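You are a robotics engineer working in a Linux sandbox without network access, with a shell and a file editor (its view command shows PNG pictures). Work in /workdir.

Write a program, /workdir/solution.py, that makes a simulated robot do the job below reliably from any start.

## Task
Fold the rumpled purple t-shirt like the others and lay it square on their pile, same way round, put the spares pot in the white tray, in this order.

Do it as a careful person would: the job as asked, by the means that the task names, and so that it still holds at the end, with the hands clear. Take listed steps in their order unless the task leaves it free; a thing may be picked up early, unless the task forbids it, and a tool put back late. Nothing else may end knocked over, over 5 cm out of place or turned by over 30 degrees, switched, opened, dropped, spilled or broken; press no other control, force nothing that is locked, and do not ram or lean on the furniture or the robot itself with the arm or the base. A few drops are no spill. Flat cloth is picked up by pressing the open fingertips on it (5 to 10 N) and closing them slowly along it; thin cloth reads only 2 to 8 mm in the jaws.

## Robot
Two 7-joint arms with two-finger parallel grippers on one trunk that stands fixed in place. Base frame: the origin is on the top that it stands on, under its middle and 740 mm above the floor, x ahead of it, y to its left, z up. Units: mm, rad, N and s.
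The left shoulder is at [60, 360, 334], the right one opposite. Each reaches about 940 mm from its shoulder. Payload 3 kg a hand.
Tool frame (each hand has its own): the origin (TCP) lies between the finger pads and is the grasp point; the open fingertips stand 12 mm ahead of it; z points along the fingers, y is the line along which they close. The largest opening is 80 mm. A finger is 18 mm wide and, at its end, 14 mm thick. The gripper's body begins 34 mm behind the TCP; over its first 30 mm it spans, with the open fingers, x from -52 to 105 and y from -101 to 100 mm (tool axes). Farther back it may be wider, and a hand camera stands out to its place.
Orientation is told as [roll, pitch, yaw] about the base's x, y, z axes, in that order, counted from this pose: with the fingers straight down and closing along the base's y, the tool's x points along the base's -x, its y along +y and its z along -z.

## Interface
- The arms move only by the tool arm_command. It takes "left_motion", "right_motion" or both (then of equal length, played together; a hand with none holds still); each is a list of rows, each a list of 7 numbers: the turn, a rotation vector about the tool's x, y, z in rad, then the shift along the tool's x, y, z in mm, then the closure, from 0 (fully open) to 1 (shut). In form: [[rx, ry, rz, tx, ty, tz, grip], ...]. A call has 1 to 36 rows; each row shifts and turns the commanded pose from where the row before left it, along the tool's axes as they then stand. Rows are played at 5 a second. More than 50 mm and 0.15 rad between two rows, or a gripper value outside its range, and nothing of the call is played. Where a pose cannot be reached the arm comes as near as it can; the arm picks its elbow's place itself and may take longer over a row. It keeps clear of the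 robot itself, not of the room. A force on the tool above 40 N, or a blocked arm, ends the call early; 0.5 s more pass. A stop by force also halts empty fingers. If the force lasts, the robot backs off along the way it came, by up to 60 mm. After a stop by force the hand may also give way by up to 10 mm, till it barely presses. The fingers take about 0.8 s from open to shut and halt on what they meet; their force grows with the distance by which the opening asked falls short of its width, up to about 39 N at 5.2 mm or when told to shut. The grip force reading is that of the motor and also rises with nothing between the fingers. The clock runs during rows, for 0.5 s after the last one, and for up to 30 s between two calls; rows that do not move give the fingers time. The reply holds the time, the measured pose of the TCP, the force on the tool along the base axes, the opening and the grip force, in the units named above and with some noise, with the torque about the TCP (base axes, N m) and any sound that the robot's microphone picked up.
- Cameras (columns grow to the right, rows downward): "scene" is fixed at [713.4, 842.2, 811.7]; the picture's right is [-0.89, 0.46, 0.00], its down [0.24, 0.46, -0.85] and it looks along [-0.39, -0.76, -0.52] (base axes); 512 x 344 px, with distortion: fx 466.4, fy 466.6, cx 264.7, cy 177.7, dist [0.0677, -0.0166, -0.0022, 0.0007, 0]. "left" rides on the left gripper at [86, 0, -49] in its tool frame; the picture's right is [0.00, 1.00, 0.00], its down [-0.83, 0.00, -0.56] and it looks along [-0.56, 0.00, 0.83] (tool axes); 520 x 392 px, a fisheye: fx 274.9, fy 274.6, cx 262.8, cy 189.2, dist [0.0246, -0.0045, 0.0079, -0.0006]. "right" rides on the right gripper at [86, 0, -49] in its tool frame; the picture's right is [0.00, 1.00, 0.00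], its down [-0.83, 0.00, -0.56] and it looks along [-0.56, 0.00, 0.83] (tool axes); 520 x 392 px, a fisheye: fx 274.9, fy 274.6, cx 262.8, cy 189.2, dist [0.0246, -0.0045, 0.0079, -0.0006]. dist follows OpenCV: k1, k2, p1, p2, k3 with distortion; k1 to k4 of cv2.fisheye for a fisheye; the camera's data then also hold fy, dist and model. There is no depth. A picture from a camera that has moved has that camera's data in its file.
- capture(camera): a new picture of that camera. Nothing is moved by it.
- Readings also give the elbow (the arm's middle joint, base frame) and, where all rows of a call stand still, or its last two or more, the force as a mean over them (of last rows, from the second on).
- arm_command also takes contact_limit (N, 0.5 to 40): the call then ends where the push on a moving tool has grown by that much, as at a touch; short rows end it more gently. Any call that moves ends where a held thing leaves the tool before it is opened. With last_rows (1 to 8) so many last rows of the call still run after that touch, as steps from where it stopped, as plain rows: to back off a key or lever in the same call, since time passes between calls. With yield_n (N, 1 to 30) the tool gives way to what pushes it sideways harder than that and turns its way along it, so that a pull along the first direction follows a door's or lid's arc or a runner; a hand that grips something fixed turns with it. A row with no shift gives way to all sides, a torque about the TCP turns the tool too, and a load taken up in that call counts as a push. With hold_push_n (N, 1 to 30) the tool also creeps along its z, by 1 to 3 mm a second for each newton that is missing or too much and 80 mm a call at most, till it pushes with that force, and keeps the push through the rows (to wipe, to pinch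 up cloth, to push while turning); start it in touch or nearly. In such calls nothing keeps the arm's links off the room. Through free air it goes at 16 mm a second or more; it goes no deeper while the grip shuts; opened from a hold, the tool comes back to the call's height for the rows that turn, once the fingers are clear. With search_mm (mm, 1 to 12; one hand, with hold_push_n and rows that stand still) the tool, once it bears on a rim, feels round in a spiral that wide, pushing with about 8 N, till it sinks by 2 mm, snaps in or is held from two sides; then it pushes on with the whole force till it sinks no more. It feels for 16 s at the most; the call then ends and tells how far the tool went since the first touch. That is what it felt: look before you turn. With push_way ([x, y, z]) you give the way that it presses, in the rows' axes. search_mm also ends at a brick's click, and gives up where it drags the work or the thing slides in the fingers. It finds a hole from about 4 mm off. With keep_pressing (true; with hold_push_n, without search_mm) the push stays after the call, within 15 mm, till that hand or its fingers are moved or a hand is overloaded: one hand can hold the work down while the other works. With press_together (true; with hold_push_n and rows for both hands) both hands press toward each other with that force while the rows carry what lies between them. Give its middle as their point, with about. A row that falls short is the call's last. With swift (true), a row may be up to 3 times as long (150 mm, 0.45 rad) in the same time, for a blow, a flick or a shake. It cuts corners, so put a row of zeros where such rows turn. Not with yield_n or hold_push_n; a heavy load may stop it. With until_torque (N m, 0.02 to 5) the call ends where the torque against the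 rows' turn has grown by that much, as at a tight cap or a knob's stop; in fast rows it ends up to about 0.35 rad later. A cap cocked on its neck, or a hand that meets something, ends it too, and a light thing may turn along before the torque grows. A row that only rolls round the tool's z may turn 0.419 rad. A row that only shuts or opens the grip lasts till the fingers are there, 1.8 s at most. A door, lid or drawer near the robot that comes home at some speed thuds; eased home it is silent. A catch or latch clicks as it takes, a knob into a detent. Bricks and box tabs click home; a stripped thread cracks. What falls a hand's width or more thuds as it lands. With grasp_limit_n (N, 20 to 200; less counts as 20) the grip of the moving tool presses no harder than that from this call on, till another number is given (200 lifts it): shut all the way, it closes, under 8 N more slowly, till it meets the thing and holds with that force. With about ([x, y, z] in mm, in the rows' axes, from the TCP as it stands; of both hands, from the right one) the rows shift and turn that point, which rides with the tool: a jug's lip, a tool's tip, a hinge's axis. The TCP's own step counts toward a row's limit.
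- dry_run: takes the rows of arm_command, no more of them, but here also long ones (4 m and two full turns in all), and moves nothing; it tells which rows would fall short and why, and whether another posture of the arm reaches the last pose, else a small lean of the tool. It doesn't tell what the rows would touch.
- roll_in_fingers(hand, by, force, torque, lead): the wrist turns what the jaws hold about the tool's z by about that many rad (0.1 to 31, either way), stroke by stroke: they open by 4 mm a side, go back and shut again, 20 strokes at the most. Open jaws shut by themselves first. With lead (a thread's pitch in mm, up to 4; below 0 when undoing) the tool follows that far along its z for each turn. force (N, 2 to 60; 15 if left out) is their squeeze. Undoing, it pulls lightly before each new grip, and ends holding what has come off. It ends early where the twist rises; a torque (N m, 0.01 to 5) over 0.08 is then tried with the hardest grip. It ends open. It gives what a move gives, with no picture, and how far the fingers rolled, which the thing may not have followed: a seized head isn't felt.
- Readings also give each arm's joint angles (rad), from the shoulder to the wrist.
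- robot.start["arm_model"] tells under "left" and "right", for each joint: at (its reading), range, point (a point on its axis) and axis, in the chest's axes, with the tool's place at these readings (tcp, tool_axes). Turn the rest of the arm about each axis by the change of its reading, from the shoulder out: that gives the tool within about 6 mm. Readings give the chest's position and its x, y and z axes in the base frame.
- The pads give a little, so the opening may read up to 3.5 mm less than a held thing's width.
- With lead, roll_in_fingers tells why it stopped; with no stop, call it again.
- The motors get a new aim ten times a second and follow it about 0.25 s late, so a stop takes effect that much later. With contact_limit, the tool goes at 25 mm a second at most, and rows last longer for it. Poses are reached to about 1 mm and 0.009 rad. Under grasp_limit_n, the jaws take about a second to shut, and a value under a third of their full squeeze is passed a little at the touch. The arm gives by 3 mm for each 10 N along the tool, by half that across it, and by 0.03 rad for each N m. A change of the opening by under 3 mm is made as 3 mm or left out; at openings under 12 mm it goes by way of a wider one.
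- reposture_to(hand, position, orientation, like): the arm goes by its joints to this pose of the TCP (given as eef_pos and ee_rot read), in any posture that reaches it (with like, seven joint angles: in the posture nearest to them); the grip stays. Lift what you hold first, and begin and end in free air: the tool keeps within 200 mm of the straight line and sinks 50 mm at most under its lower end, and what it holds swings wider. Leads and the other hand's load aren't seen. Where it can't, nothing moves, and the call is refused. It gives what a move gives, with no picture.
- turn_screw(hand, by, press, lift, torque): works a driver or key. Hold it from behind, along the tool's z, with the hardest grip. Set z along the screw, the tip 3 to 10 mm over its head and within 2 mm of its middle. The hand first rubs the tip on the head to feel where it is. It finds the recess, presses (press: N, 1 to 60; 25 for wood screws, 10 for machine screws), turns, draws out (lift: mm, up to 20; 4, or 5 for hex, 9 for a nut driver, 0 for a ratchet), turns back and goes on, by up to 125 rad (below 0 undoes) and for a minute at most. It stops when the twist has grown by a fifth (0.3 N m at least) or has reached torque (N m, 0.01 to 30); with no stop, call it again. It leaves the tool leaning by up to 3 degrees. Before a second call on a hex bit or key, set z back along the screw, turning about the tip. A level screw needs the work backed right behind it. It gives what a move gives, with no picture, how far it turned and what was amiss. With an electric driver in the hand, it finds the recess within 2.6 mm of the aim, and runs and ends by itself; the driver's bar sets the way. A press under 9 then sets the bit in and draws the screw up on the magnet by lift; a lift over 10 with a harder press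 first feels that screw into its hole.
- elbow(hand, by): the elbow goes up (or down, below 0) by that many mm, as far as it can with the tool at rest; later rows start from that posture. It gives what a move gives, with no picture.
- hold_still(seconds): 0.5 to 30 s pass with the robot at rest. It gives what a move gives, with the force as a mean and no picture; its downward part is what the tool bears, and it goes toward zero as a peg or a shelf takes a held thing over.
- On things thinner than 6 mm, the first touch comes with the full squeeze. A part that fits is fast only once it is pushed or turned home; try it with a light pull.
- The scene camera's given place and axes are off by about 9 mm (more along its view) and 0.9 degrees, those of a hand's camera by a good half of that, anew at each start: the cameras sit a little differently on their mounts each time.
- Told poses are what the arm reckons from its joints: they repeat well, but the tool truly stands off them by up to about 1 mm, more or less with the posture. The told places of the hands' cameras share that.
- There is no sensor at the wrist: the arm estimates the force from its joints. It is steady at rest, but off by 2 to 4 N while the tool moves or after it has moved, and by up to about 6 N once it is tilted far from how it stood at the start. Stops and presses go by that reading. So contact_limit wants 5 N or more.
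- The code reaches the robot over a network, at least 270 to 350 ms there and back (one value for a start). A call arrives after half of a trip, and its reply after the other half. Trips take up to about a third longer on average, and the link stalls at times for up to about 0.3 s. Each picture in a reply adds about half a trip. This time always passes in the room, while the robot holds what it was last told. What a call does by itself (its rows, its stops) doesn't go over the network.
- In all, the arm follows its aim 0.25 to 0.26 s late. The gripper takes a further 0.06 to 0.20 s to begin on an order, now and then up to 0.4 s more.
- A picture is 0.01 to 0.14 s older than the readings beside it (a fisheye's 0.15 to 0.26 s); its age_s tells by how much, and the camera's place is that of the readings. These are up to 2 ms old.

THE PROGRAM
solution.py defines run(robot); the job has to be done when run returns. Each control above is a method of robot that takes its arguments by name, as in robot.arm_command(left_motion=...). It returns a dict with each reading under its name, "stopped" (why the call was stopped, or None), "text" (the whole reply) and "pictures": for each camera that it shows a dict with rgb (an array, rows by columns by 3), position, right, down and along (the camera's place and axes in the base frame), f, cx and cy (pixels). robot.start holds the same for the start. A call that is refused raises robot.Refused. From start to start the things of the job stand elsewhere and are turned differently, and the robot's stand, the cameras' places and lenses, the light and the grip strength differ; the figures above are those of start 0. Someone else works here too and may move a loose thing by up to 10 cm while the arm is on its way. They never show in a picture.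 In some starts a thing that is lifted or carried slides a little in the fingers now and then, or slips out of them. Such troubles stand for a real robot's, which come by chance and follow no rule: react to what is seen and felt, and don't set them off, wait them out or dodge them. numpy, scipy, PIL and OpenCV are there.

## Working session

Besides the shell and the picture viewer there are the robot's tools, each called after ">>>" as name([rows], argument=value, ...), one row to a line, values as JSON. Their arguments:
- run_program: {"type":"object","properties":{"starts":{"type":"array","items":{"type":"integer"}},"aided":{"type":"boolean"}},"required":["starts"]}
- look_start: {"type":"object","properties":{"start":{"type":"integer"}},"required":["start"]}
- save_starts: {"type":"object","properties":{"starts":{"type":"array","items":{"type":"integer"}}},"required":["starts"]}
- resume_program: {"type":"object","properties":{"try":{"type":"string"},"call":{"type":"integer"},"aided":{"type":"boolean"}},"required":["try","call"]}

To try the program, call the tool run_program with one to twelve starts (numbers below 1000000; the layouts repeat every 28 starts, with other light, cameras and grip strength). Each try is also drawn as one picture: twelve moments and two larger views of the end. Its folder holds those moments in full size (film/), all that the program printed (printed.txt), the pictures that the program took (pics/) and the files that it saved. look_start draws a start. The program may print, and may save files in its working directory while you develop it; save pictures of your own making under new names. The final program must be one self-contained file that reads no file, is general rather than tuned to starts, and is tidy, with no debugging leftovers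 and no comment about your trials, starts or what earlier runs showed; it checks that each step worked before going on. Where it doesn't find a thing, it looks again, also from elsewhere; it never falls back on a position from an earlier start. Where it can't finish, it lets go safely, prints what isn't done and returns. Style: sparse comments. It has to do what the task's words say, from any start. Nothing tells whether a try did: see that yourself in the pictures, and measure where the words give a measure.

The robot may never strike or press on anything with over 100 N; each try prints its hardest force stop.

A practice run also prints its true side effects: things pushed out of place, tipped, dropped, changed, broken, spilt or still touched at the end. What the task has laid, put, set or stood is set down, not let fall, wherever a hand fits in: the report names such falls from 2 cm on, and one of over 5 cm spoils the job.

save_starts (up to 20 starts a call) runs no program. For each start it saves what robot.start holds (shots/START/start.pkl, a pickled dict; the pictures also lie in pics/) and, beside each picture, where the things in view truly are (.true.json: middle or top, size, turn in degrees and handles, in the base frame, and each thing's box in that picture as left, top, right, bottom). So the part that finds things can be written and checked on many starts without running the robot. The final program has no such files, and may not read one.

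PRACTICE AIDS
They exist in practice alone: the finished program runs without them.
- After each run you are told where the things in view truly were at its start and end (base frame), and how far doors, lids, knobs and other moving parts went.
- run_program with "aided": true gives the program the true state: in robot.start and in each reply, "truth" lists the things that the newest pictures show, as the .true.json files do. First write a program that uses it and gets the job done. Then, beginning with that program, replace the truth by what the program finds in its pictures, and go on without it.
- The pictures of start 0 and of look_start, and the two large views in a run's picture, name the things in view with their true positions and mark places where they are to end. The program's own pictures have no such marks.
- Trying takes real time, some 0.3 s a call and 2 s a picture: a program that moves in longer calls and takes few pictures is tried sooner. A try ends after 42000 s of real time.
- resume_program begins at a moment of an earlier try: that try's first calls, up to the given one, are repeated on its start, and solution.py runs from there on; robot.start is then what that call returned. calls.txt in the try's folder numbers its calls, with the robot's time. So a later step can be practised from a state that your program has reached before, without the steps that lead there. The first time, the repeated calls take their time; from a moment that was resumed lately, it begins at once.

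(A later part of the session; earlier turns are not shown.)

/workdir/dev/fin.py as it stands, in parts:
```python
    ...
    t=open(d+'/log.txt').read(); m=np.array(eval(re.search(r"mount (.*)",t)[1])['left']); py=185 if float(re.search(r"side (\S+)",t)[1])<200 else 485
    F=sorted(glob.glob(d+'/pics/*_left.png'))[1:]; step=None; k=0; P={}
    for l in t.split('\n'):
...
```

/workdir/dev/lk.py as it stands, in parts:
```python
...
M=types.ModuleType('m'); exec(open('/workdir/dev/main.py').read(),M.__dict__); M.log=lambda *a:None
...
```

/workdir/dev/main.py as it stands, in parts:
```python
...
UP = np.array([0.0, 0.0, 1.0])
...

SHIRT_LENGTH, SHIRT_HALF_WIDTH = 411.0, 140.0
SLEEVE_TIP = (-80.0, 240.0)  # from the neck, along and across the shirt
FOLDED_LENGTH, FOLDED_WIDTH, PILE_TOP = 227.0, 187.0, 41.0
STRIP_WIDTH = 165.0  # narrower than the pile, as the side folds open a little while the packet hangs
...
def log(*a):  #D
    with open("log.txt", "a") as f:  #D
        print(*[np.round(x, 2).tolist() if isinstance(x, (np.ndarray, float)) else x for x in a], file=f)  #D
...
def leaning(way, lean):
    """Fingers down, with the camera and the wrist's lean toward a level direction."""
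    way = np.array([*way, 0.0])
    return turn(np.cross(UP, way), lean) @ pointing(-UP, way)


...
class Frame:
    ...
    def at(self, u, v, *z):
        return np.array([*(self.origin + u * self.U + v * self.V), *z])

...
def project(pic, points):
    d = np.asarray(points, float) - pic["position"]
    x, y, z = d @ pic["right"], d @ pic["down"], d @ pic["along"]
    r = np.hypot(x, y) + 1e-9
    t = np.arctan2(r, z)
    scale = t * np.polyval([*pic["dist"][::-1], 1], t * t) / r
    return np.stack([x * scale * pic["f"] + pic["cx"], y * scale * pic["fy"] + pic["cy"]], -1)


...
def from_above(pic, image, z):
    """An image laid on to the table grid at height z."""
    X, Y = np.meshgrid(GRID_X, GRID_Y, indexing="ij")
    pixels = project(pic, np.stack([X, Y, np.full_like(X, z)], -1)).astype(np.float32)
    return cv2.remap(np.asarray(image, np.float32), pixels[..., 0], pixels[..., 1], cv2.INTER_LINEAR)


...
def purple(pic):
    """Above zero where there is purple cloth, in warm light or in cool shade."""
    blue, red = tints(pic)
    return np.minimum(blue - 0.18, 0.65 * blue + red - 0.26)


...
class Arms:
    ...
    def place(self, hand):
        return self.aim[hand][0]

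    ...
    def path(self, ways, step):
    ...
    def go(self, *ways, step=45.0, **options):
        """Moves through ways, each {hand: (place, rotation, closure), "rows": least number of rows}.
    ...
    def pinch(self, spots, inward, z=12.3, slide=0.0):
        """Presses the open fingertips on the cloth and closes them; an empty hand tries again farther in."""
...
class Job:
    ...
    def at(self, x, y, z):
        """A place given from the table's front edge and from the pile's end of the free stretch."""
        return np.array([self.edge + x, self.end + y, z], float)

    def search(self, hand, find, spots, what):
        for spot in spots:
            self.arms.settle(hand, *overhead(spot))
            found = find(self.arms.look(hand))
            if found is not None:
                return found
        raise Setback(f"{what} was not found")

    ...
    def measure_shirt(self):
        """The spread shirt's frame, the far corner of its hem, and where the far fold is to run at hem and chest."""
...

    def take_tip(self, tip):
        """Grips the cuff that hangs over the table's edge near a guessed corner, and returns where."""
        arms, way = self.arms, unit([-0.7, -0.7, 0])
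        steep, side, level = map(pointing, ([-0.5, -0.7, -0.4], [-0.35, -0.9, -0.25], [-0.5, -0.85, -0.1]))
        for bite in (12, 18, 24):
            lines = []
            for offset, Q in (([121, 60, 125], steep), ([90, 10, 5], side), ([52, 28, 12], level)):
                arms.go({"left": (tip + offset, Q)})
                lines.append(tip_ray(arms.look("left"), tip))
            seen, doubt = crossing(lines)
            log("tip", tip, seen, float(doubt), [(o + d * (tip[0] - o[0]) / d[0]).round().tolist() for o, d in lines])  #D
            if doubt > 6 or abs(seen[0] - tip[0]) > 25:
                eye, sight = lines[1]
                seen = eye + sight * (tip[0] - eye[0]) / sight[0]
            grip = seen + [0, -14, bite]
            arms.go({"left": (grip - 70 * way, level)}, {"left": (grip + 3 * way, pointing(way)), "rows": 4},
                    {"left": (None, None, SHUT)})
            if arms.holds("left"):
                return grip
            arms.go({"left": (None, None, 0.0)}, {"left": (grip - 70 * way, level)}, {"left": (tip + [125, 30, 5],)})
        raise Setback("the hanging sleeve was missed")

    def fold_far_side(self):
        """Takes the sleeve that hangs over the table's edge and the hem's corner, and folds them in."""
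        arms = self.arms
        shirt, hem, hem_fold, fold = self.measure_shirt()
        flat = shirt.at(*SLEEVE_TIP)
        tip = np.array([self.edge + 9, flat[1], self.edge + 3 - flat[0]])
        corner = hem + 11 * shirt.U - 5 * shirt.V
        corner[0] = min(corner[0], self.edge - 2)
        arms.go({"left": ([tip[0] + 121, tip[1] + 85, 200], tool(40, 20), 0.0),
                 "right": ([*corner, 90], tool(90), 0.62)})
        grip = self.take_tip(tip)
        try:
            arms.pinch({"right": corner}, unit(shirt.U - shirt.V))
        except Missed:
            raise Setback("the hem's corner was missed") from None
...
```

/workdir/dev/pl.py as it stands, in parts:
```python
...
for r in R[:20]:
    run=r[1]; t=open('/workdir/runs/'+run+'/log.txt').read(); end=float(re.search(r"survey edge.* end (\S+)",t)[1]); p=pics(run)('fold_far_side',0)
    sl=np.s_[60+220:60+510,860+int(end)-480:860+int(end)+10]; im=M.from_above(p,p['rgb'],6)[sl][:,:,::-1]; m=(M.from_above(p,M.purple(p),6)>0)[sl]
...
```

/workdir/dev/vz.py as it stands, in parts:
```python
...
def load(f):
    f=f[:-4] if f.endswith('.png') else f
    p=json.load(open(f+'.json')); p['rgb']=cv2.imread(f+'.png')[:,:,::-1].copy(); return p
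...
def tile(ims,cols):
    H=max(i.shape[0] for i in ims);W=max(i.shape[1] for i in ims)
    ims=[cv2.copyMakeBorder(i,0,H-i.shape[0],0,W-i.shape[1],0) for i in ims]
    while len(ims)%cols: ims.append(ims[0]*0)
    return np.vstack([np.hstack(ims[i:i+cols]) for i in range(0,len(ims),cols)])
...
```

View /tmp/m.png

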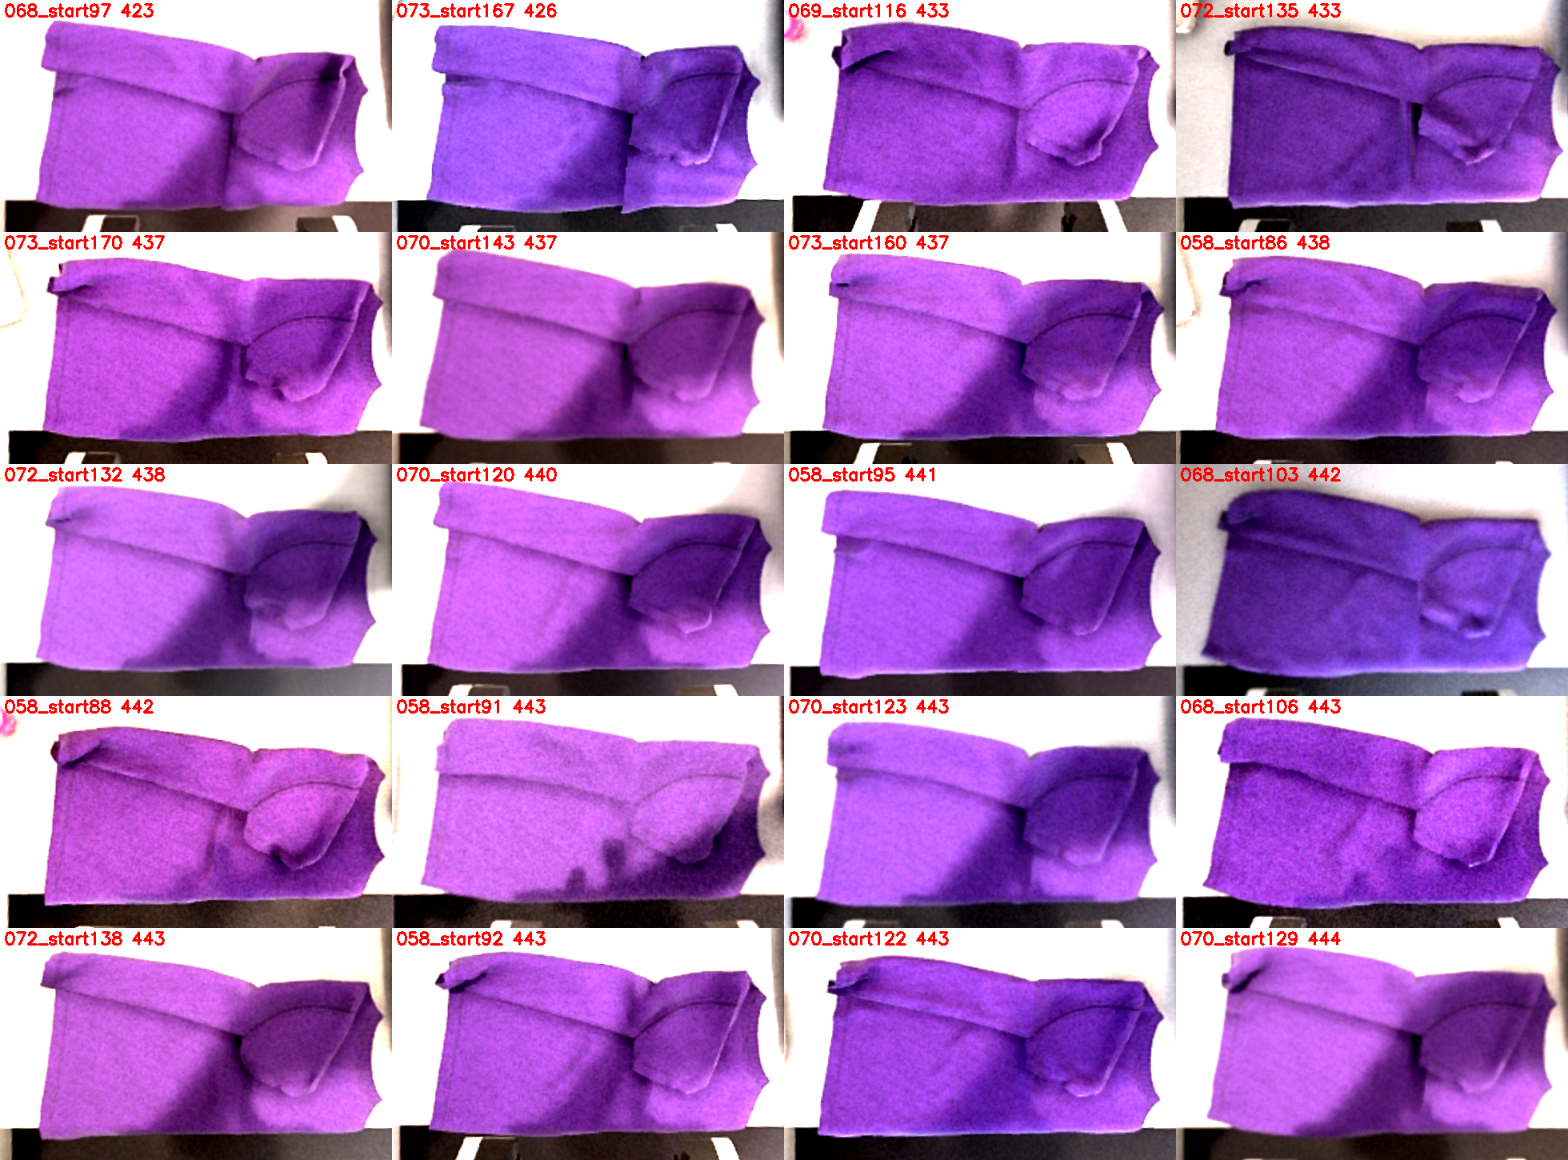

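```bash
cd /workdir/dev; cat sub.py; sed -n '/STEP take_sleeve/,/^shirt neck/p' ../runs/073_start167/log.txt | cut -c1-150; sed -n 30,50p ../runs/073_start167/calls.txt | cut -c1-110
```

```text
"""sub.py run_start 'code' [old=>new ...] : solution.py = main.py with substitutions, plus a tail."""
import sys,subprocess
subprocess.run(['python3','mktail.py',sys.argv[1],sys.argv[2]]); s=open('main.py').read()
for a in sys.argv[3:]:
    o,n=a.split('=>'); assert s.count(o)>=1,o; s=s.replace(o,n)
compile(s,'s','exec'); open('../solution.py','w').write(s+open('tail.py').read())
STEP take_sleeve
  l n=13 t=78.3 [412.5, 119.7, 331.5] off [-0.4, -1.45, 0.21] w 47.6 F [-0.7, 0.7, -0.6] q [0.6, -0.0, -0.1, 2.1, 0.2, 1.6, 0.4]
   look left []
   cuff 1.57
sleeve [428.2, 135.56] [-0.96, 0.27]
  l n=13 t=82.6 [412.4, 139.5, 100.8] off [0.58, -0.6, 0.8] w 47.6 F [-0.1, 0.7, -0.5] q [0.6, 0.1, -0.1, 2.7, 0.0, 0.4, -1.0]
  l n=10 t=86.7 [412.5, 138.7, 15.1] off [0.68, -1.4, 2.8] w 3.1 F [1.6, -1.1, 5.2] q [0.6, 0.4, -0.0, 2.6, 0.1, 0.1, -1.1]
STEP spread
  l n=24 t=92.3 [560.4, 291.5, 227.3] off [1.4, -1.65, 0.3] w 3.1 F [0.2, -1.1, -1.2] q [0.5, 0.3, -0.4, 1.9, 0.2, 1.5, -1.6]
  r n=24 t=92.3 [575.1, -28.6, 122.8] off [1.1, 0.25, 2.8] w 2.4 F [0.2, 2.1, 1.9] q [0.2, 0.6, 0.3, 1.7, -0.0, 1.1, -1.0]
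  l n=12 t=95.6 [245.3, 292.1, 135.3] off [0.3, -1.05, 0.3] w 3.1 F [1.7, -0.8, 1.4] q [0.6, -0.3, -0.4, 3.0, 0.0, 1.0, -1.3]
  r n=12 t=95.6 [262.1, -28.9, 32.4] off [-0.9, -0.05, -1.6] w 2.4 F [0.6, 1.2, 2.0] q [0.4, 0.4, 0.5, 2.6, 0.2, 0.4, -0.8]
  l n=10 t=98.5 [408.7, 267.5, 26.5] off [0.7, -0.65, -0.5] w 3.1 F [0.5, 0.3, 2.2] q [0.6, 0.3, -0.3, 2.6, 0.4, 0.5, -1.6]
  r n=10 t=98.5 [290.1, -28.7, 21.3] off [-0.9, 0.15, -1.7] w 2.4 F [-0.5, 0.3, 1.9] q [0.3, 0.5, 0.5, 2.5, 0.2, 0.6, -0.9]
  l n=4 t=100.1 [432.9, 263.1, 65.5] off [1.26, -0.89, 0.5] w 39.9 F [1.3, 0.1, 0.4] q [0.6, 0.2, -0.3, 2.6, 0.3, 0.6, -1.5]
  r n=4 t=100.1 [313.7, -33.0, 58.9] off [-0.94, 0.01, -2.1] w 39.5 F [0.0, 0.5, -1.4] q [0.3, 0.4, 0.5, 2.5, 0.2, 0.7, -0.9]
  l n=2 t=101.4 [432.6, 263.2, 144.9] off [0.96, -0.79, -0.1] w 39.9 F [-0.4, 0.4, 1.1] q [0.6, -0.0, -0.4, 2.6, 0.1, 0.8, -1.4]
  r n=2 t=101.4 [359.1, -63.3, 128.3] off [-0.9, 0.55, -1.7] w 39.5 F [0.6, -0.5, -1.5] q [0.2, 0.2, 0.5, 2.4, 0.2, 0.9, -1.0]
  r settle t=103.3 [469.3, -244.6, 219.9] q [0.2, -0.1, 0.0, 2.5, 0.1, 0.9, -1.4] dev 0.03 None
STEP fold_far_side
  l settle t=106.7 [402.9, 152.8, 341.7] q [0.5, -0.1, -0.1, 2.1, 0.2, 1.7, 0.4] dev 0.06 None
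  l n=1 t=108.0 [403.0, 152.8, 341.5] off [0.1, -0.35, 0.21] w 47.9 F [-0.4, 0.3, 0.8] q [0.5, -0.1, -0.1, 2.1, 0.2, 1.7, 0.4]
   look left []
shirt neck [373.86, 354.25] hem [470.0, -61.0] diag 426.24 axis 84.22 near v [-84, -89, -87, -85, -74, -88, -93]
30 68.9 s arm_command
31 72.9 s arm_command
32 74.9 s arm_command
33 78.3 s arm_command
34 78.6 s capture
35 82.6 s arm_command
36 86.7 s arm_command
37 92.3 s arm_command
38 95.6 s arm_command
39 98.5 s arm_command
40 100.1 s arm_command
41 101.4 s arm_command
42 103.3 s reposture_to
43 106.7 s reposture_to
44 108.0 s arm_command
45 108.3 s capture
46 110.9 s arm_command
47 113.3 s arm_command
48 113.7 s capture
49 115.5 s arm_command
50 115.8 s capture
```

```bash
cd /workdir/dev; cat mktail.py; python3 sub.py 073_start167 'job.spread(); job.measure_shirt()' 'both(89, 227, 104, 120))=>both(89, 227, 104, 120)); self.arms.robot.capture(camera="scene")' 'both(-225, 135, -207, 34, 30, 20), step=35)=>both(-225, 135, -207, 34, 30, 20), step=35); self.arms.robot.capture(camera="scene")'; cat tail.py
```

```text
"""mktail.py run_start 'code' : a tail that rebuilds the Job from a try's log and runs code."""
import sys,re
t=open('/workdir/runs/%s/log.txt'%sys.argv[1]).read()
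g=re.search(r"survey edge (\S+) pile (\[.*?\]) (\[.*?\]) side (\S+) end (\S+) pot .* mount (.*)",t).groups()
heart=re.findall(r"   pile (\[.*?\])",t)[0]; ax=re.search(r"strip (\[.*?\]) (\S+) hem \S+ \S+ top (\S+)",t)
open('/workdir/dev/tail.py','w').write(f'''

def run(robot):
    job = Job(robot); arms = job.arms
    job.edge, job.pile, job.side, job.end, job.heart = {g[0]}, Frame({g[1]}, {g[2]}), {g[3]}, {g[4]}, np.array({heart})
    arms.mount = {{h: np.array(m) for h, m in {g[5]}.items()}}
    {"job.axis = heading(%s); job.collar = Frame(%s, job.axis).at(%s, 0)"%(ax[2],ax[1],ax[3]) if ax else "pass"}
    for h in HANDS:
        w = arms.width(h); arms.aim[h] = (*arms.aim[h][:2], SHUT if w < 12 else 1 - w / 80)
    log("survey edge", job.edge, "pile", job.pile.origin, job.pile.U, "side", job.side, "end", job.end, "pot", None, "mount", {g[5]})
    def peek(*cams):
        for c in cams:
            r = robot.capture(camera=c)
        log("   PEEK", [(t.get("own_corners"), t.get("neck"), t.get("corners"), t.get("top_z")) for t in r.get("truth") or [] if t["name"] == "purple t-shirt"])
    job.peek = peek
    try:
{chr(10).join("        "+l for l in sys.argv[2].split(chr(10)))}
    except Exception:
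        import traceback
        log(traceback.format_exc()[-900:])
''')


def run(robot):
    job = Job(robot); arms = job.arms
    job.edge, job.pile, job.side, job.end, job.heart = 470.0, Frame([279.35, 483.33], [1.0, 0.03]), 386.33, 376.15, np.array([294.06, 482.27])
    arms.mount = {h: np.array(m) for h, m in {'left': [-0.5483826348609544, 0.6613198868954779, -1.295406157653461, 0.001983489096041696, 0.0027294066748744907, -0.005394136884629892], 'right': [0.6922685800931385, -1.3239515170968676, -2.2032500187819326, -0.0011810769997018073, -0.00308232082070004, -0.003102396221790258]}.items()}
    job.axis = heading(85.1); job.collar = Frame([337.58, 0.5], job.axis).at(356.77, 0)
    for h in HANDS:
        w = arms.width(h); arms.aim[h] = (*arms.aim[h][:2], SHUT if w < 12 else 1 - w / 80)
    log("survey edge", job.edge, "pile", job.pile.origin, job.pile.U, "side", job.side, "end", job.end, "pot", None, "mount", {'left': [-0.5483826348609544, 0.6613198868954779, -1.295406157653461, 0.001983489096041696, 0.0027294066748744907, -0.005394136884629892], 'right': [0.6922685800931385, -1.3239515170968676, -2.2032500187819326, -0.0011810769997018073, -0.00308232082070004, -0.003102396221790258]})
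    def peek(*cams):
        for c in cams:
            r = robot.capture(camera=c)
        log("   PEEK", [(t.get("own_corners"), t.get("neck"), t.get("corners"), t.get("top_z")) for t in r.get("truth") or [] if t["name"] == "purple t-shirt"])
    job.peek = peek
    try:
        job.spread(); job.measure_shirt()
    except Exception:
        import traceback
        log(traceback.format_exc()[-900:])
```

>>> resume_program(try="073_start167", call=36, aided=true)

```text
start 167: the program ran to its end; ended at 110 s after 11 calls; force stops 1, the hardest at 40 N; side effects: none; picture: runs/074_start167/film.png
truly, at the start (base frame, mm): purple t-shirt middle [306.0, 72.0, 22.0], its own corners (two of the hem, then the upper outer ends) [[361.0, 72.0, 3.0], [300.0, 68.0, 2.0], [302.0, 142.0, 1.0], [297.0, -51.0, 2.0]], the middle of its top edge [249.0, 59.0, 2.0], 22% lying open; spares pot middle [245.0, -368.0, 17.0], turned -82.0 degrees; order tray top [205.0, -147.0, 4.0], turned 155.0 degrees
truly, at the end (base frame, mm): purple t-shirt middle [376.0, 165.0, -4.0], its own corners (two of the hem, then the upper outer ends) [[459.0, -68.0, 10.0], [307.0, -53.0, 11.0], [419.0, 282.0, 9.0], [481.0, 243.0, -137.0]], the middle of its top edge [376.0, 353.0, 2.0], 59% lying open; spares pot middle [245.0, -368.0, 17.0], turned -82.0 degrees; order tray top [205.0, -147.0, 4.0], turned 155.0 degrees; white tray middle [205.0, -147.0, 11.0], turned 155.0 degrees
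```

```bash
cd /workdir/dev; grep "^shirt" ../runs/074_start167/log.txt; ls ../runs/074_start167/pics/*.png; cat > sc.py <<'EOF'
import sys,glob,cv2,numpy as np
rows=[]
for r in sys.argv[1:]:
    F=[f for f in sorted(glob.glob('/workdir/runs/%s*/pics/*.png'%r)) if '/000_' not in f and ('scene' in f or 'left' in f)][-3:]; row=[]
    for f in F:
        im=cv2.imread(f); im=im[90:344,20:358] if 'scene' in f else im[40:340,60:460]; im=cv2.resize(im,(520,390),interpolation=cv2.INTER_CUBIC); im=(255*(im/255.)**0.7).astype(np.uint8); cv2.putText(im,r,(5,20),0,.7,(0,0,255),2); row.append(im)
    while len(row)<3: row.append(np.zeros_like(row[0]))
    rows.append(np.hstack(row))
cv2.imwrite('/tmp/m.png',np.vstack(rows))
EOF
python3 sc.py 074
```

```text
shirt neck [376.95, 365.28] hem [460.0, -70.0] diag 443.13 axis 81.99 near v [-73, -80, -80, -78, -74, -88, -93]
../runs/074_start167/pics/051_scene.png
../runs/074_start167/pics/053_scene.png
../runs/074_start167/pics/062_left.png
```

View /tmp/m.png

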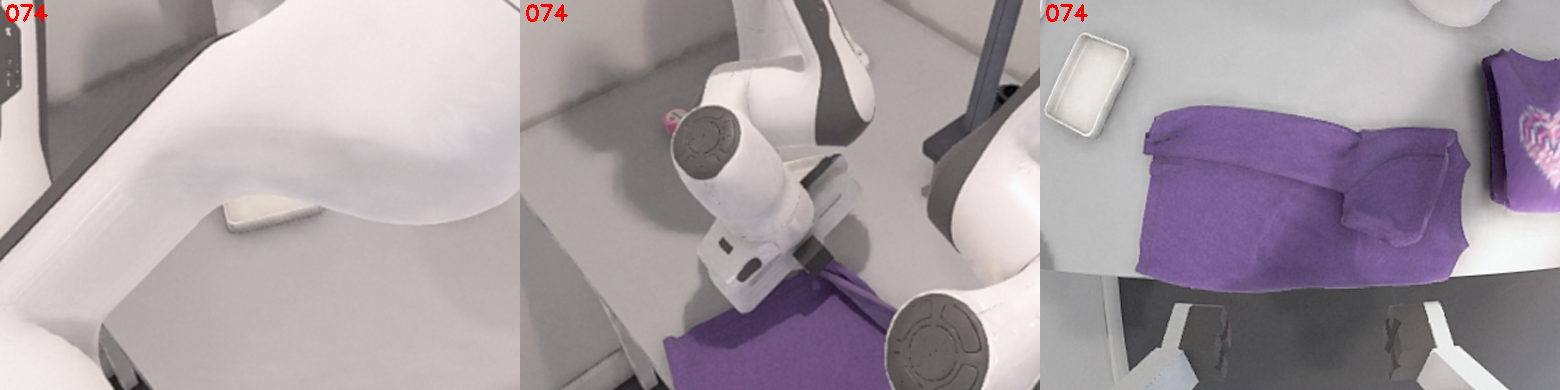

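```bash
cd /workdir/dev; python3 sub.py 073_start167 'shirt = job.measure_shirt()[0]
spot = shirt.at(-28, 20)
arms.go({"left": ([*spot, 110], leaning(-shirt.U, 10), 0.68)})
arms.pinch({"left": spot}, -shirt.U, 13)
arms.go({"left": ([*spot, 20],)}, {"left": ([*(spot + 27 * shirt.U), 20],), "rows": 4})
arms.go({"left": (None, None, 0.7)}, {"left": (arms.place("left") + 70 * UP,)})
job.measure_shirt()'
```

```text
(no output)
```

>>> resume_program(try="073_start167", call=45, aided=true)

```text
start 167: the program ran to its end; ended at 140 s after 12 calls; force stops 0; side effects: none; picture: runs/075_start167/film.png
truly, at the start (base frame, mm): purple t-shirt middle [306.0, 72.0, 22.0], its own corners (two of the hem, then the upper outer ends) [[361.0, 72.0, 3.0], [300.0, 68.0, 2.0], [302.0, 142.0, 1.0], [297.0, -51.0, 2.0]], the middle of its top edge [249.0, 59.0, 2.0], 22% lying open; spares pot middle [245.0, -368.0, 17.0], turned -82.0 degrees; order tray top [205.0, -147.0, 4.0], turned 155.0 degrees
truly, at the end (base frame, mm): purple t-shirt middle [377.0, 178.0, -4.0], its own corners (two of the hem, then the upper outer ends) [[477.0, -55.0, 4.0], [315.0, -48.0, 5.0], [421.0, 293.0, 12.0], [478.0, 264.0, -135.0]], the middle of its top edge [383.0, 373.0, 2.0], 61% lying open; spares pot middle [245.0, -368.0, 17.0], turned -82.0 degrees; order tray top [205.0, -147.0, 4.0], turned 155.0 degrees; white tray middle [205.0, -147.0, 11.0], turned 155.0 degrees
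```

```bash
cd /workdir/dev; cut -c1-150 ../runs/075_start167/log.txt | grep -v "look\|survey"; cat > lf.py <<'EOF'
"""lf.py RUN... : the left camera's pictures of resumed tries, from above."""
import sys; sys.path.insert(0,'/workdir/dev')
from lk import *
ims=[]
for r in sys.argv[1:]:
  for d in sorted(glob.glob('/workdir/runs/%s*'%r)):
    t=open(d+'/log.txt').read(); end=float(re.search(r"survey edge.* end (\S+)",t)[1])
    for f in [f for f in sorted(glob.glob(d+'/pics/*_left.png'))][-t.count('look left'):]:
        p=vz.load(f); p={k:(np.array(v) if isinstance(v,list) else v) for k,v in p.items()}
        if p['position'][2]<380 or p['along'][2]>-.9: continue
        y0=int(end)-480 if p['position'][1]<end-50 else int(end)-200
        sl=np.s_[60+(200 if p['position'][1]<end-50 else 120):][0:] if 0 else None
        x0=200 if p['position'][1]<end-50 else 120; sl=np.s_[60+x0:60+x0+320,860+y0:860+y0+520]
        im=M.from_above(p,p['rgb'],6)[sl][:,:,::-1]; m=(M.from_above(p,M.purple(p),6)>0)[sl]
        lo,hi=np.percentile(im[m].mean(1),[1,85]); im=np.clip((im-lo*0.6)/(hi*1.4-lo*0.6)*255,0,255).astype(np.uint8).copy(); cv2.putText(im,d.split('/')[-1],(5,20),0,0.6,(0,0,255),2); ims.append(im)
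cv2.imwrite('/tmp/m.png',vz.tile(ims,min(3,len(ims))))
EOF
python3 lf.py 075
```

```text
  l settle t=109.5 [403.0, 152.7, 341.2] q [0.5, -0.1, -0.1, 2.1, 0.2, 1.7, 0.4] dev 0.06 None
  l n=1 t=110.5 [403.0, 152.8, 341.2] off [0.1, -0.35, -0.09] w 47.9 F [-0.4, 0.3, 0.6] q [0.5, -0.1, -0.1, 2.1, 0.2, 1.7, 0.4]
shirt neck [373.86, 354.38] hem [469.0, -61.0] diag 426.13 axis 84.09 near v [-83, -88, -87, -85, -74, -88, -93]
  l n=13 t=114.6 [390.5, 324.5, 110.1] off [-0.38, 0.04, 0.1] w 25.2 F [3.0, 1.0, 2.0] q [-0.1, -0.1, 0.2, 2.9, -0.4, 0.4, 2.0]
  l n=10 t=125.6 [390.9, 324.7, 16.1] off [0.02, 0.24, 3.1] w 0.0 F [2.7, 0.5, 9.4] q [-1.5, -0.9, 2.1, 2.7, 1.6, 0.6, 0.7]
   EMPTY ['left']
  l n=3 t=127.0 [390.5, 324.3, 50.1] off [-0.38, -0.16, 0.1] w 25.9 F [2.0, 1.0, 0.1] q [-1.4, -0.8, 2.0, 2.8, 1.4, 0.6, 0.8]
  l n=9 t=130.6 [390.3, 317.5, 16.1] off [0.15, -0.0, 3.1] w 2.4 F [1.0, -1.2, 10.5] q [-1.5, -0.9, 2.1, 2.7, 1.5, 0.6, 0.7]
  l n=5 t=132.4 [393.6, 350.9, 19.7] off [-0.06, -0.42, -0.3] w 2.1 F [1.3, -1.6, -0.5] q [-1.5, -0.9, 2.1, 2.7, 1.6, 0.6, 0.6]
  l n=3 t=134.1 [392.8, 351.4, 89.8] off [-0.86, 0.08, -0.2] w 24.1 F [0.7, 1.6, -0.8] q [-1.3, -0.8, 1.8, 2.8, 1.3, 0.7, 0.8]
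  l settle t=138.0 [403.1, 153.3, 341.4] q [0.4, -0.1, 0.0, 2.1, 0.2, 1.7, 0.4] dev 0.01 None
  l n=1 t=139.3 [403.1, 153.3, 341.2] off [0.2, 0.15, -0.09] w 48.3 F [-0.4, 0.0, 0.5] q [0.4, -0.1, 0.0, 2.1, 0.2, 1.7, 0.4]
shirt neck [373.86, 383.23] hem [476.0, -57.0] diag 451.92 axis 84.25 near v [-83, -85, -83, -82, -79, -84, -86]
```

View /tmp/m.png

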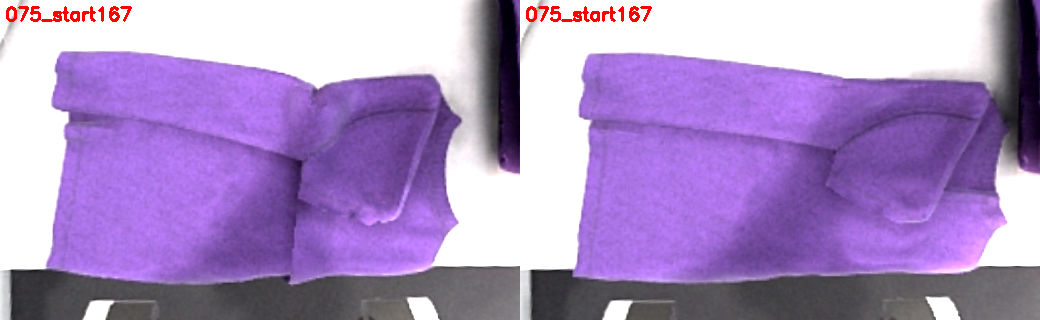

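```bash
cd /workdir/dev; python3 - <<'EOF'
s=open('main.py').read()
def sub(old,new):
    global s
    assert s.count(old)==1,old; s=s.replace(old,new)
sub('''SHIRT_LENGTH, SHIRT_HALF_WIDTH = 411.0, 140.0
''','''SHIRT_LENGTH, SHIRT_HALF_WIDTH = 411.0, 140.0
SMOOTH_DIAGONAL = 452.0  # from the neck to a corner of the hem, drawn out flat
''')
sub('''    def take_tip(self, tip):''','''    def draw_out(self, shirt, hem):
        """Pulls the collar end along if a pleat across the back makes the shirt short. Returns whether it did."""
        arms, spot = self.arms, shirt.at(-35, 35)
        by = min(SMOOTH_DIAGONAL - norm(shirt.origin - hem), self.end - shirt.origin[1])
        if by < 15:
            return False
        log("DRAW OUT", float(by))  #D
        arms.go({"left": ([*spot, 110], leaning(-shirt.V, -20), 0.62)})
        with suppress(Missed):
            arms.pinch({"left": spot}, -shirt.U, 15)
            p = arms.place("left") + [*(by * shirt.U), 4]
            arms.go({"left": (p,), "rows": 4}, {"left": (p + [*(5 * shirt.U), -2], None, 0.62), "rows": 3},
                    {"left": (p + 70 * UP,)})
        return True

    def take_tip(self, tip):''')
sub('''        shirt, hem, hem_fold, fold = self.measure_shirt()
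''','''        shirt, hem, hem_fold, fold = self.measure_shirt()
        if self.draw_out(shirt, hem):
            shirt, hem, hem_fold, fold = self.measure_shirt()
''')
open('main.py','w').write(s)
EOF
python3 sub.py 073_start167 'for s in (job.fold_far_side, job.fold_in_half, job.lay_on_pile, job.check_pile):
    log("STEP", s.__name__); s()'; grep -n "capture" ../runs/068_start97/calls.txt | sed -n 14,19p; grep "^shirt neck" -B3 ../runs/068_start97/log.txt | cut -c1-80
```

```text
33:33 72.6 s capture
44:44 102.8 s capture
47:47 109.6 s capture
49:49 111.7 s capture
51:51 113.5 s capture
60:60 142.8 s capture
  l settle t=101.3 [404.5, 149.4, 341.3] q [0.5, -0.1, -0.1, 2.1, 0.2, 1.7, 0.4]
  l n=1 t=102.5 [404.7, 149.7, 341.4] off [-0.2, 0.07, 0.11] w 47.9 F [0.4, 0.2,
   look left []
shirt neck [382.88, 348.91] hem [473.0, -64.0] diag 422.63 axis 83.5 near v [-94
```

>>> resume_program(try="073_start167", call=45, aided=true)

```text
start 167: the program ran to its end; ended at 242 s after 53 calls; force stops 0; side effects: none; picture: runs/076_start167/film.png
truly, at the start (base frame, mm): purple t-shirt middle [306.0, 72.0, 22.0], its own corners (two of the hem, then the upper outer ends) [[361.0, 72.0, 3.0], [300.0, 68.0, 2.0], [302.0, 142.0, 1.0], [297.0, -51.0, 2.0]], the middle of its top edge [249.0, 59.0, 2.0], 22% lying open; spares pot middle [245.0, -368.0, 17.0], turned -82.0 degrees; order tray top [205.0, -147.0, 4.0], turned 155.0 degrees
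truly, at the end (base frame, mm): purple t-shirt middle [268.0, 478.0, 55.0], its own corners (two of the hem, then the upper outer ends) [[204.0, 437.0, 50.0], [200.0, 514.0, 46.0], [202.0, 426.0, 66.0], [186.0, 512.0, 42.0]], the middle of its top edge [153.0, 479.0, 28.0], 27% lying open; spares pot middle [245.0, -368.0, 17.0], turned -82.0 degrees; order tray top [205.0, -147.0, 4.0], turned 155.0 degrees; folded purple t-shirt middle [275.0, 485.0, 31.0], turned 91.0 degrees; folded purple t-shirt middle [265.0, 481.0, 10.0], turned 89.0 degrees; white tray middle [205.0, -147.0, 11.0], turned 155.0 degrees
```

```bash
cd /workdir/dev; cut -c1-170 ../runs/076_start167/log.txt | grep -v "look\|survey" | sed -n '3,12p'; grep "^tip\|^far\|^strip\|^packet\|^hang\|^final\|EMPTY\|TEXT\|Setback" ../runs/076_start167/log.txt | cut -c1-200; python3 lf.py 076
```

```text
  l n=1 t=110.5 [402.8, 152.7, 341.4] off [-0.1, -0.45, 0.11] w 47.9 F [-0.4, 0.3, 0.6] q [0.5, -0.1, -0.1, 2.1, 0.2, 1.7, 0.4]
shirt neck [373.86, 354.38] hem [469.0, -61.0] diag 426.13 axis 84.09 near v [-84, -88, -87, -85, -74, -88, -93]
DRAW OUT 21.77
  l n=7 t=113.7 [405.0, 316.1, 110.2] off [-0.07, 0.14, 0.2] w 30.1 F [0.1, -1.3, 1.4] q [0.3, 0.0, -0.2, 2.7, 0.0, 0.8, 0.0]
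  l n=10 t=117.1 [406.6, 315.4, 18.1] off [1.53, -0.56, 3.1] w 3.1 F [-0.6, -0.7, 10.9] q [0.2, 0.3, -0.1, 2.6, 0.1, 0.5, -0.1]
  l n=9 t=119.7 [407.0, 337.6, 88.8] off [-0.32, -0.02, -0.2] w 30.4 F [1.2, -0.4, -0.2] q [0.2, 0.1, -0.2, 2.7, 0.0, 0.7, -0.0]
  l settle t=122.1 [402.7, 152.5, 341.3] q [0.4, -0.1, 0.0, 2.1, 0.2, 1.7, 0.4] dev 0.03 None
  l n=1 t=123.4 [402.9, 152.8, 341.1] off [0.0, -0.35, -0.19] w 48.3 F [0.2, 1.7, 0.9] q [0.4, -0.1, 0.0, 2.1, 0.2, 1.7, 0.4]
shirt neck [376.85, 376.84] hem [484.0, -35.0] diag 425.56 axis 85.77 near v [-90, -90, -86, -82, -72, -87, -92]
  l n=8 t=127.0 [599.6, 364.6, 199.4] off [-0.4, 0.23, -0.6] w 80.1 F [0.5, 1.2, 0.5] q [0.2, 0.3, -0.2, 1.9, 0.1, 1.2, 0.6]
tip [479.0, 279.37, -137.3] [487.22, 263.1, -141.87] 1.06 [[479.0, 256.0, -160.0], [479.0, 259.0, -151.0], [479.0, 254.0, -154.0]]
far fold 62.44 75.01 release -110.66 -60.8
strip [346.79, 19.0] 86.63 hem -49.67 -60.0 top 355.4 sides [(-75, 76), (-76, 78), (-74, 79), (-72, 82), (-65, 82), (-86, 85), (-80, 88)]
packet [361.21, 156.63] length 231.15 extent 0.0 215.04 sides [(-77, 77), (-77, 77), (-78, 79), (-89, 79), (-85, 80), (-75, 81)]
hang lead -4.87 rise 3.82 corner 78.36 short 10.64 spread 58
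final [272.35, 486.82] [0.99, 0.12] 230.6 198.11 from [279.35, 483.33] heart 1.19
```

View /tmp/m.png

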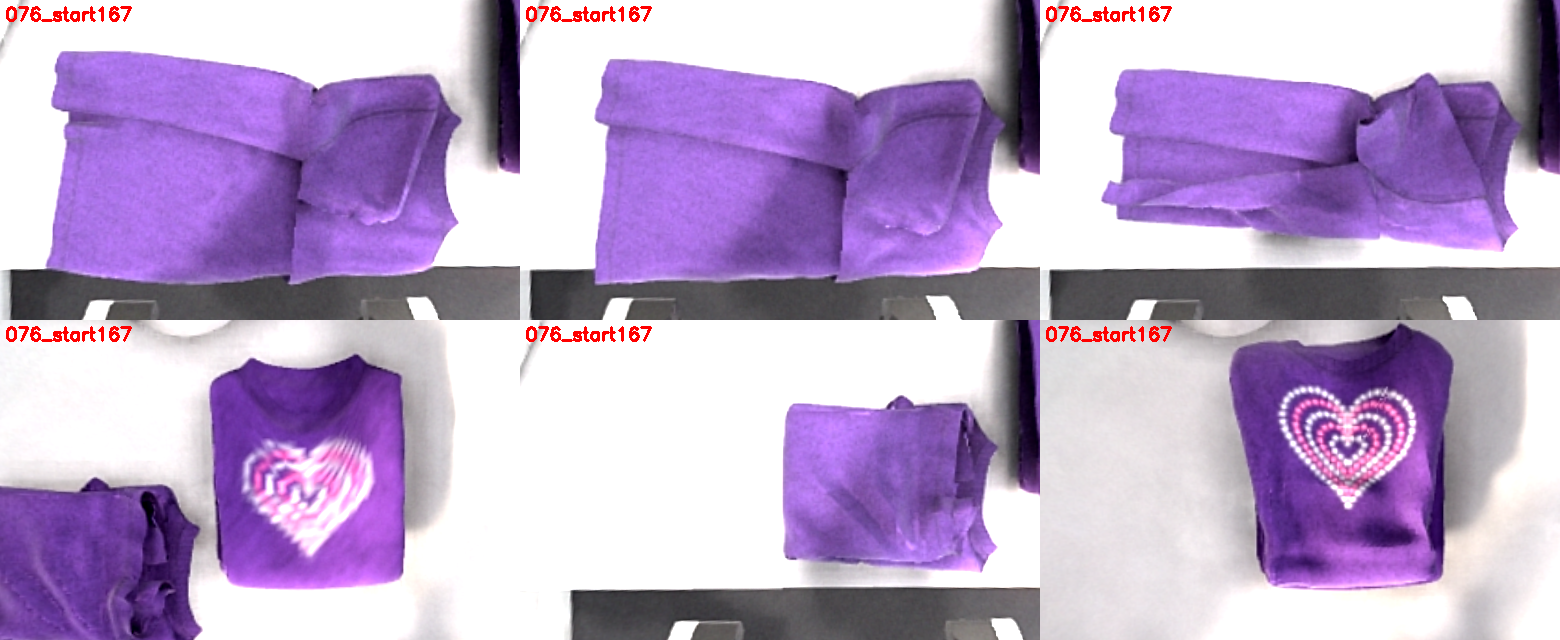

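```bash
cd /workdir/dev; ls; cat build.sh; cat sub.py; wc -l main.py main_072.py; diff main_072.py main.py
```

```text
build.sh
cal.py
cal2.py
cal3.py
cam.py
e1.py
e10.py
e11.py
e12.py
e13.py
e14.py
e2.py
e3.py
e4.py
e5.py
e6.py
e7.py
e8.py
e9.py
ep.py
exp.txt
fake.py
fin.py
fk.py
fk2.py
fk3.py
fk4.py
fk5.py
fk6.py
fk7.py
fp.py
fp2.py
fp3.py
gw.py
hangview.py
hemc.py
hemv.py
idn.py
kin.py
last.sh
laytail.py
lf.py
lib0.py
lk.py
lp.sh
lr.py
lr.sh
lr2.py
lv.sh
main.py
main_025.py
main_037.py
main_041.py
main_047.py
main_055.py
main_056.py
main_057.py
main_058.py
main_068.py
main_069.py
main_070.py
main_072.py
mktail.py
mont.py
outl.pkl
pl.py
pr.py
quad.py
rep.sh
sc.py
show.sh
spread.py
st3.py
sub.py
sv.py
t1.py
t2.py
t3.py
t4.py
t5.py
t6.py
t7.py
tail.py
tail_dry.py
tail_dry2.py
tail_pot.py
tail_rim.py
tail_walk.py
top.py
var.sh
var2.sh
vis.py
vz.py
#!/bin/bash
# build.sh [tail.py] : development build; build.sh final : without the #D lines
cd /workdir/dev
if [ "$1" = final ]; then grep -v '#D$' main.py > ../solution.py; else cat main.py $1 > ../solution.py; fi
python3 -m py_compile ../solution.py && rm -rf ../__pycache__; wc -l ../solution.py
"""sub.py run_start 'code' [old=>new ...] : solution.py = main.py with substitutions, plus a tail."""
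import sys,subprocess
subprocess.run(['python3','mktail.py',sys.argv[1],sys.argv[2]]); s=open('main.py').read()
for a in sys.argv[3:]:
    o,n=a.split('=>'); assert s.count(o)>=1,o; s=s.replace(o,n)
compile(s,'s','exec'); open('../solution.py','w').write(s+open('tail.py').read())
  1128 main.py
  1110 main_072.py
  2238 total
29a30
> SMOOTH_DIAGONAL = 452.0  # from the neck to a corner of the hem, drawn out flat
772a774,788
>     def draw_out(self, shirt, hem):
>         """Pulls the collar end along if a pleat across the back makes the shirt short. Returns whether it did."""
>         arms, spot = self.arms, shirt.at(-35, 35)
>         by = min(SMOOTH_DIAGONAL - norm(shirt.origin - hem), self.end - shirt.origin[1])
>         if by < 15:
>             return False
>         log("DRAW OUT", float(by))  #D
>         arms.go({"left": ([*spot, 110], leaning(-shirt.V, -20), 0.62)})
>         with suppress(Missed):
>             arms.pinch({"left": spot}, -shirt.U, 15)
>             p = arms.place("left") + [*(by * shirt.U), 4]
>             arms.go({"left": (p,), "rows": 4}, {"left": (p + [*(5 * shirt.U), -2], None, 0.62), "rows": 3},
>                     {"left": (p + 70 * UP,)})
>         return True
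> 
798a815,816
>         if self.draw_out(shirt, hem):
>             shirt, hem, hem_fold, fold = self.measure_shirt()
```

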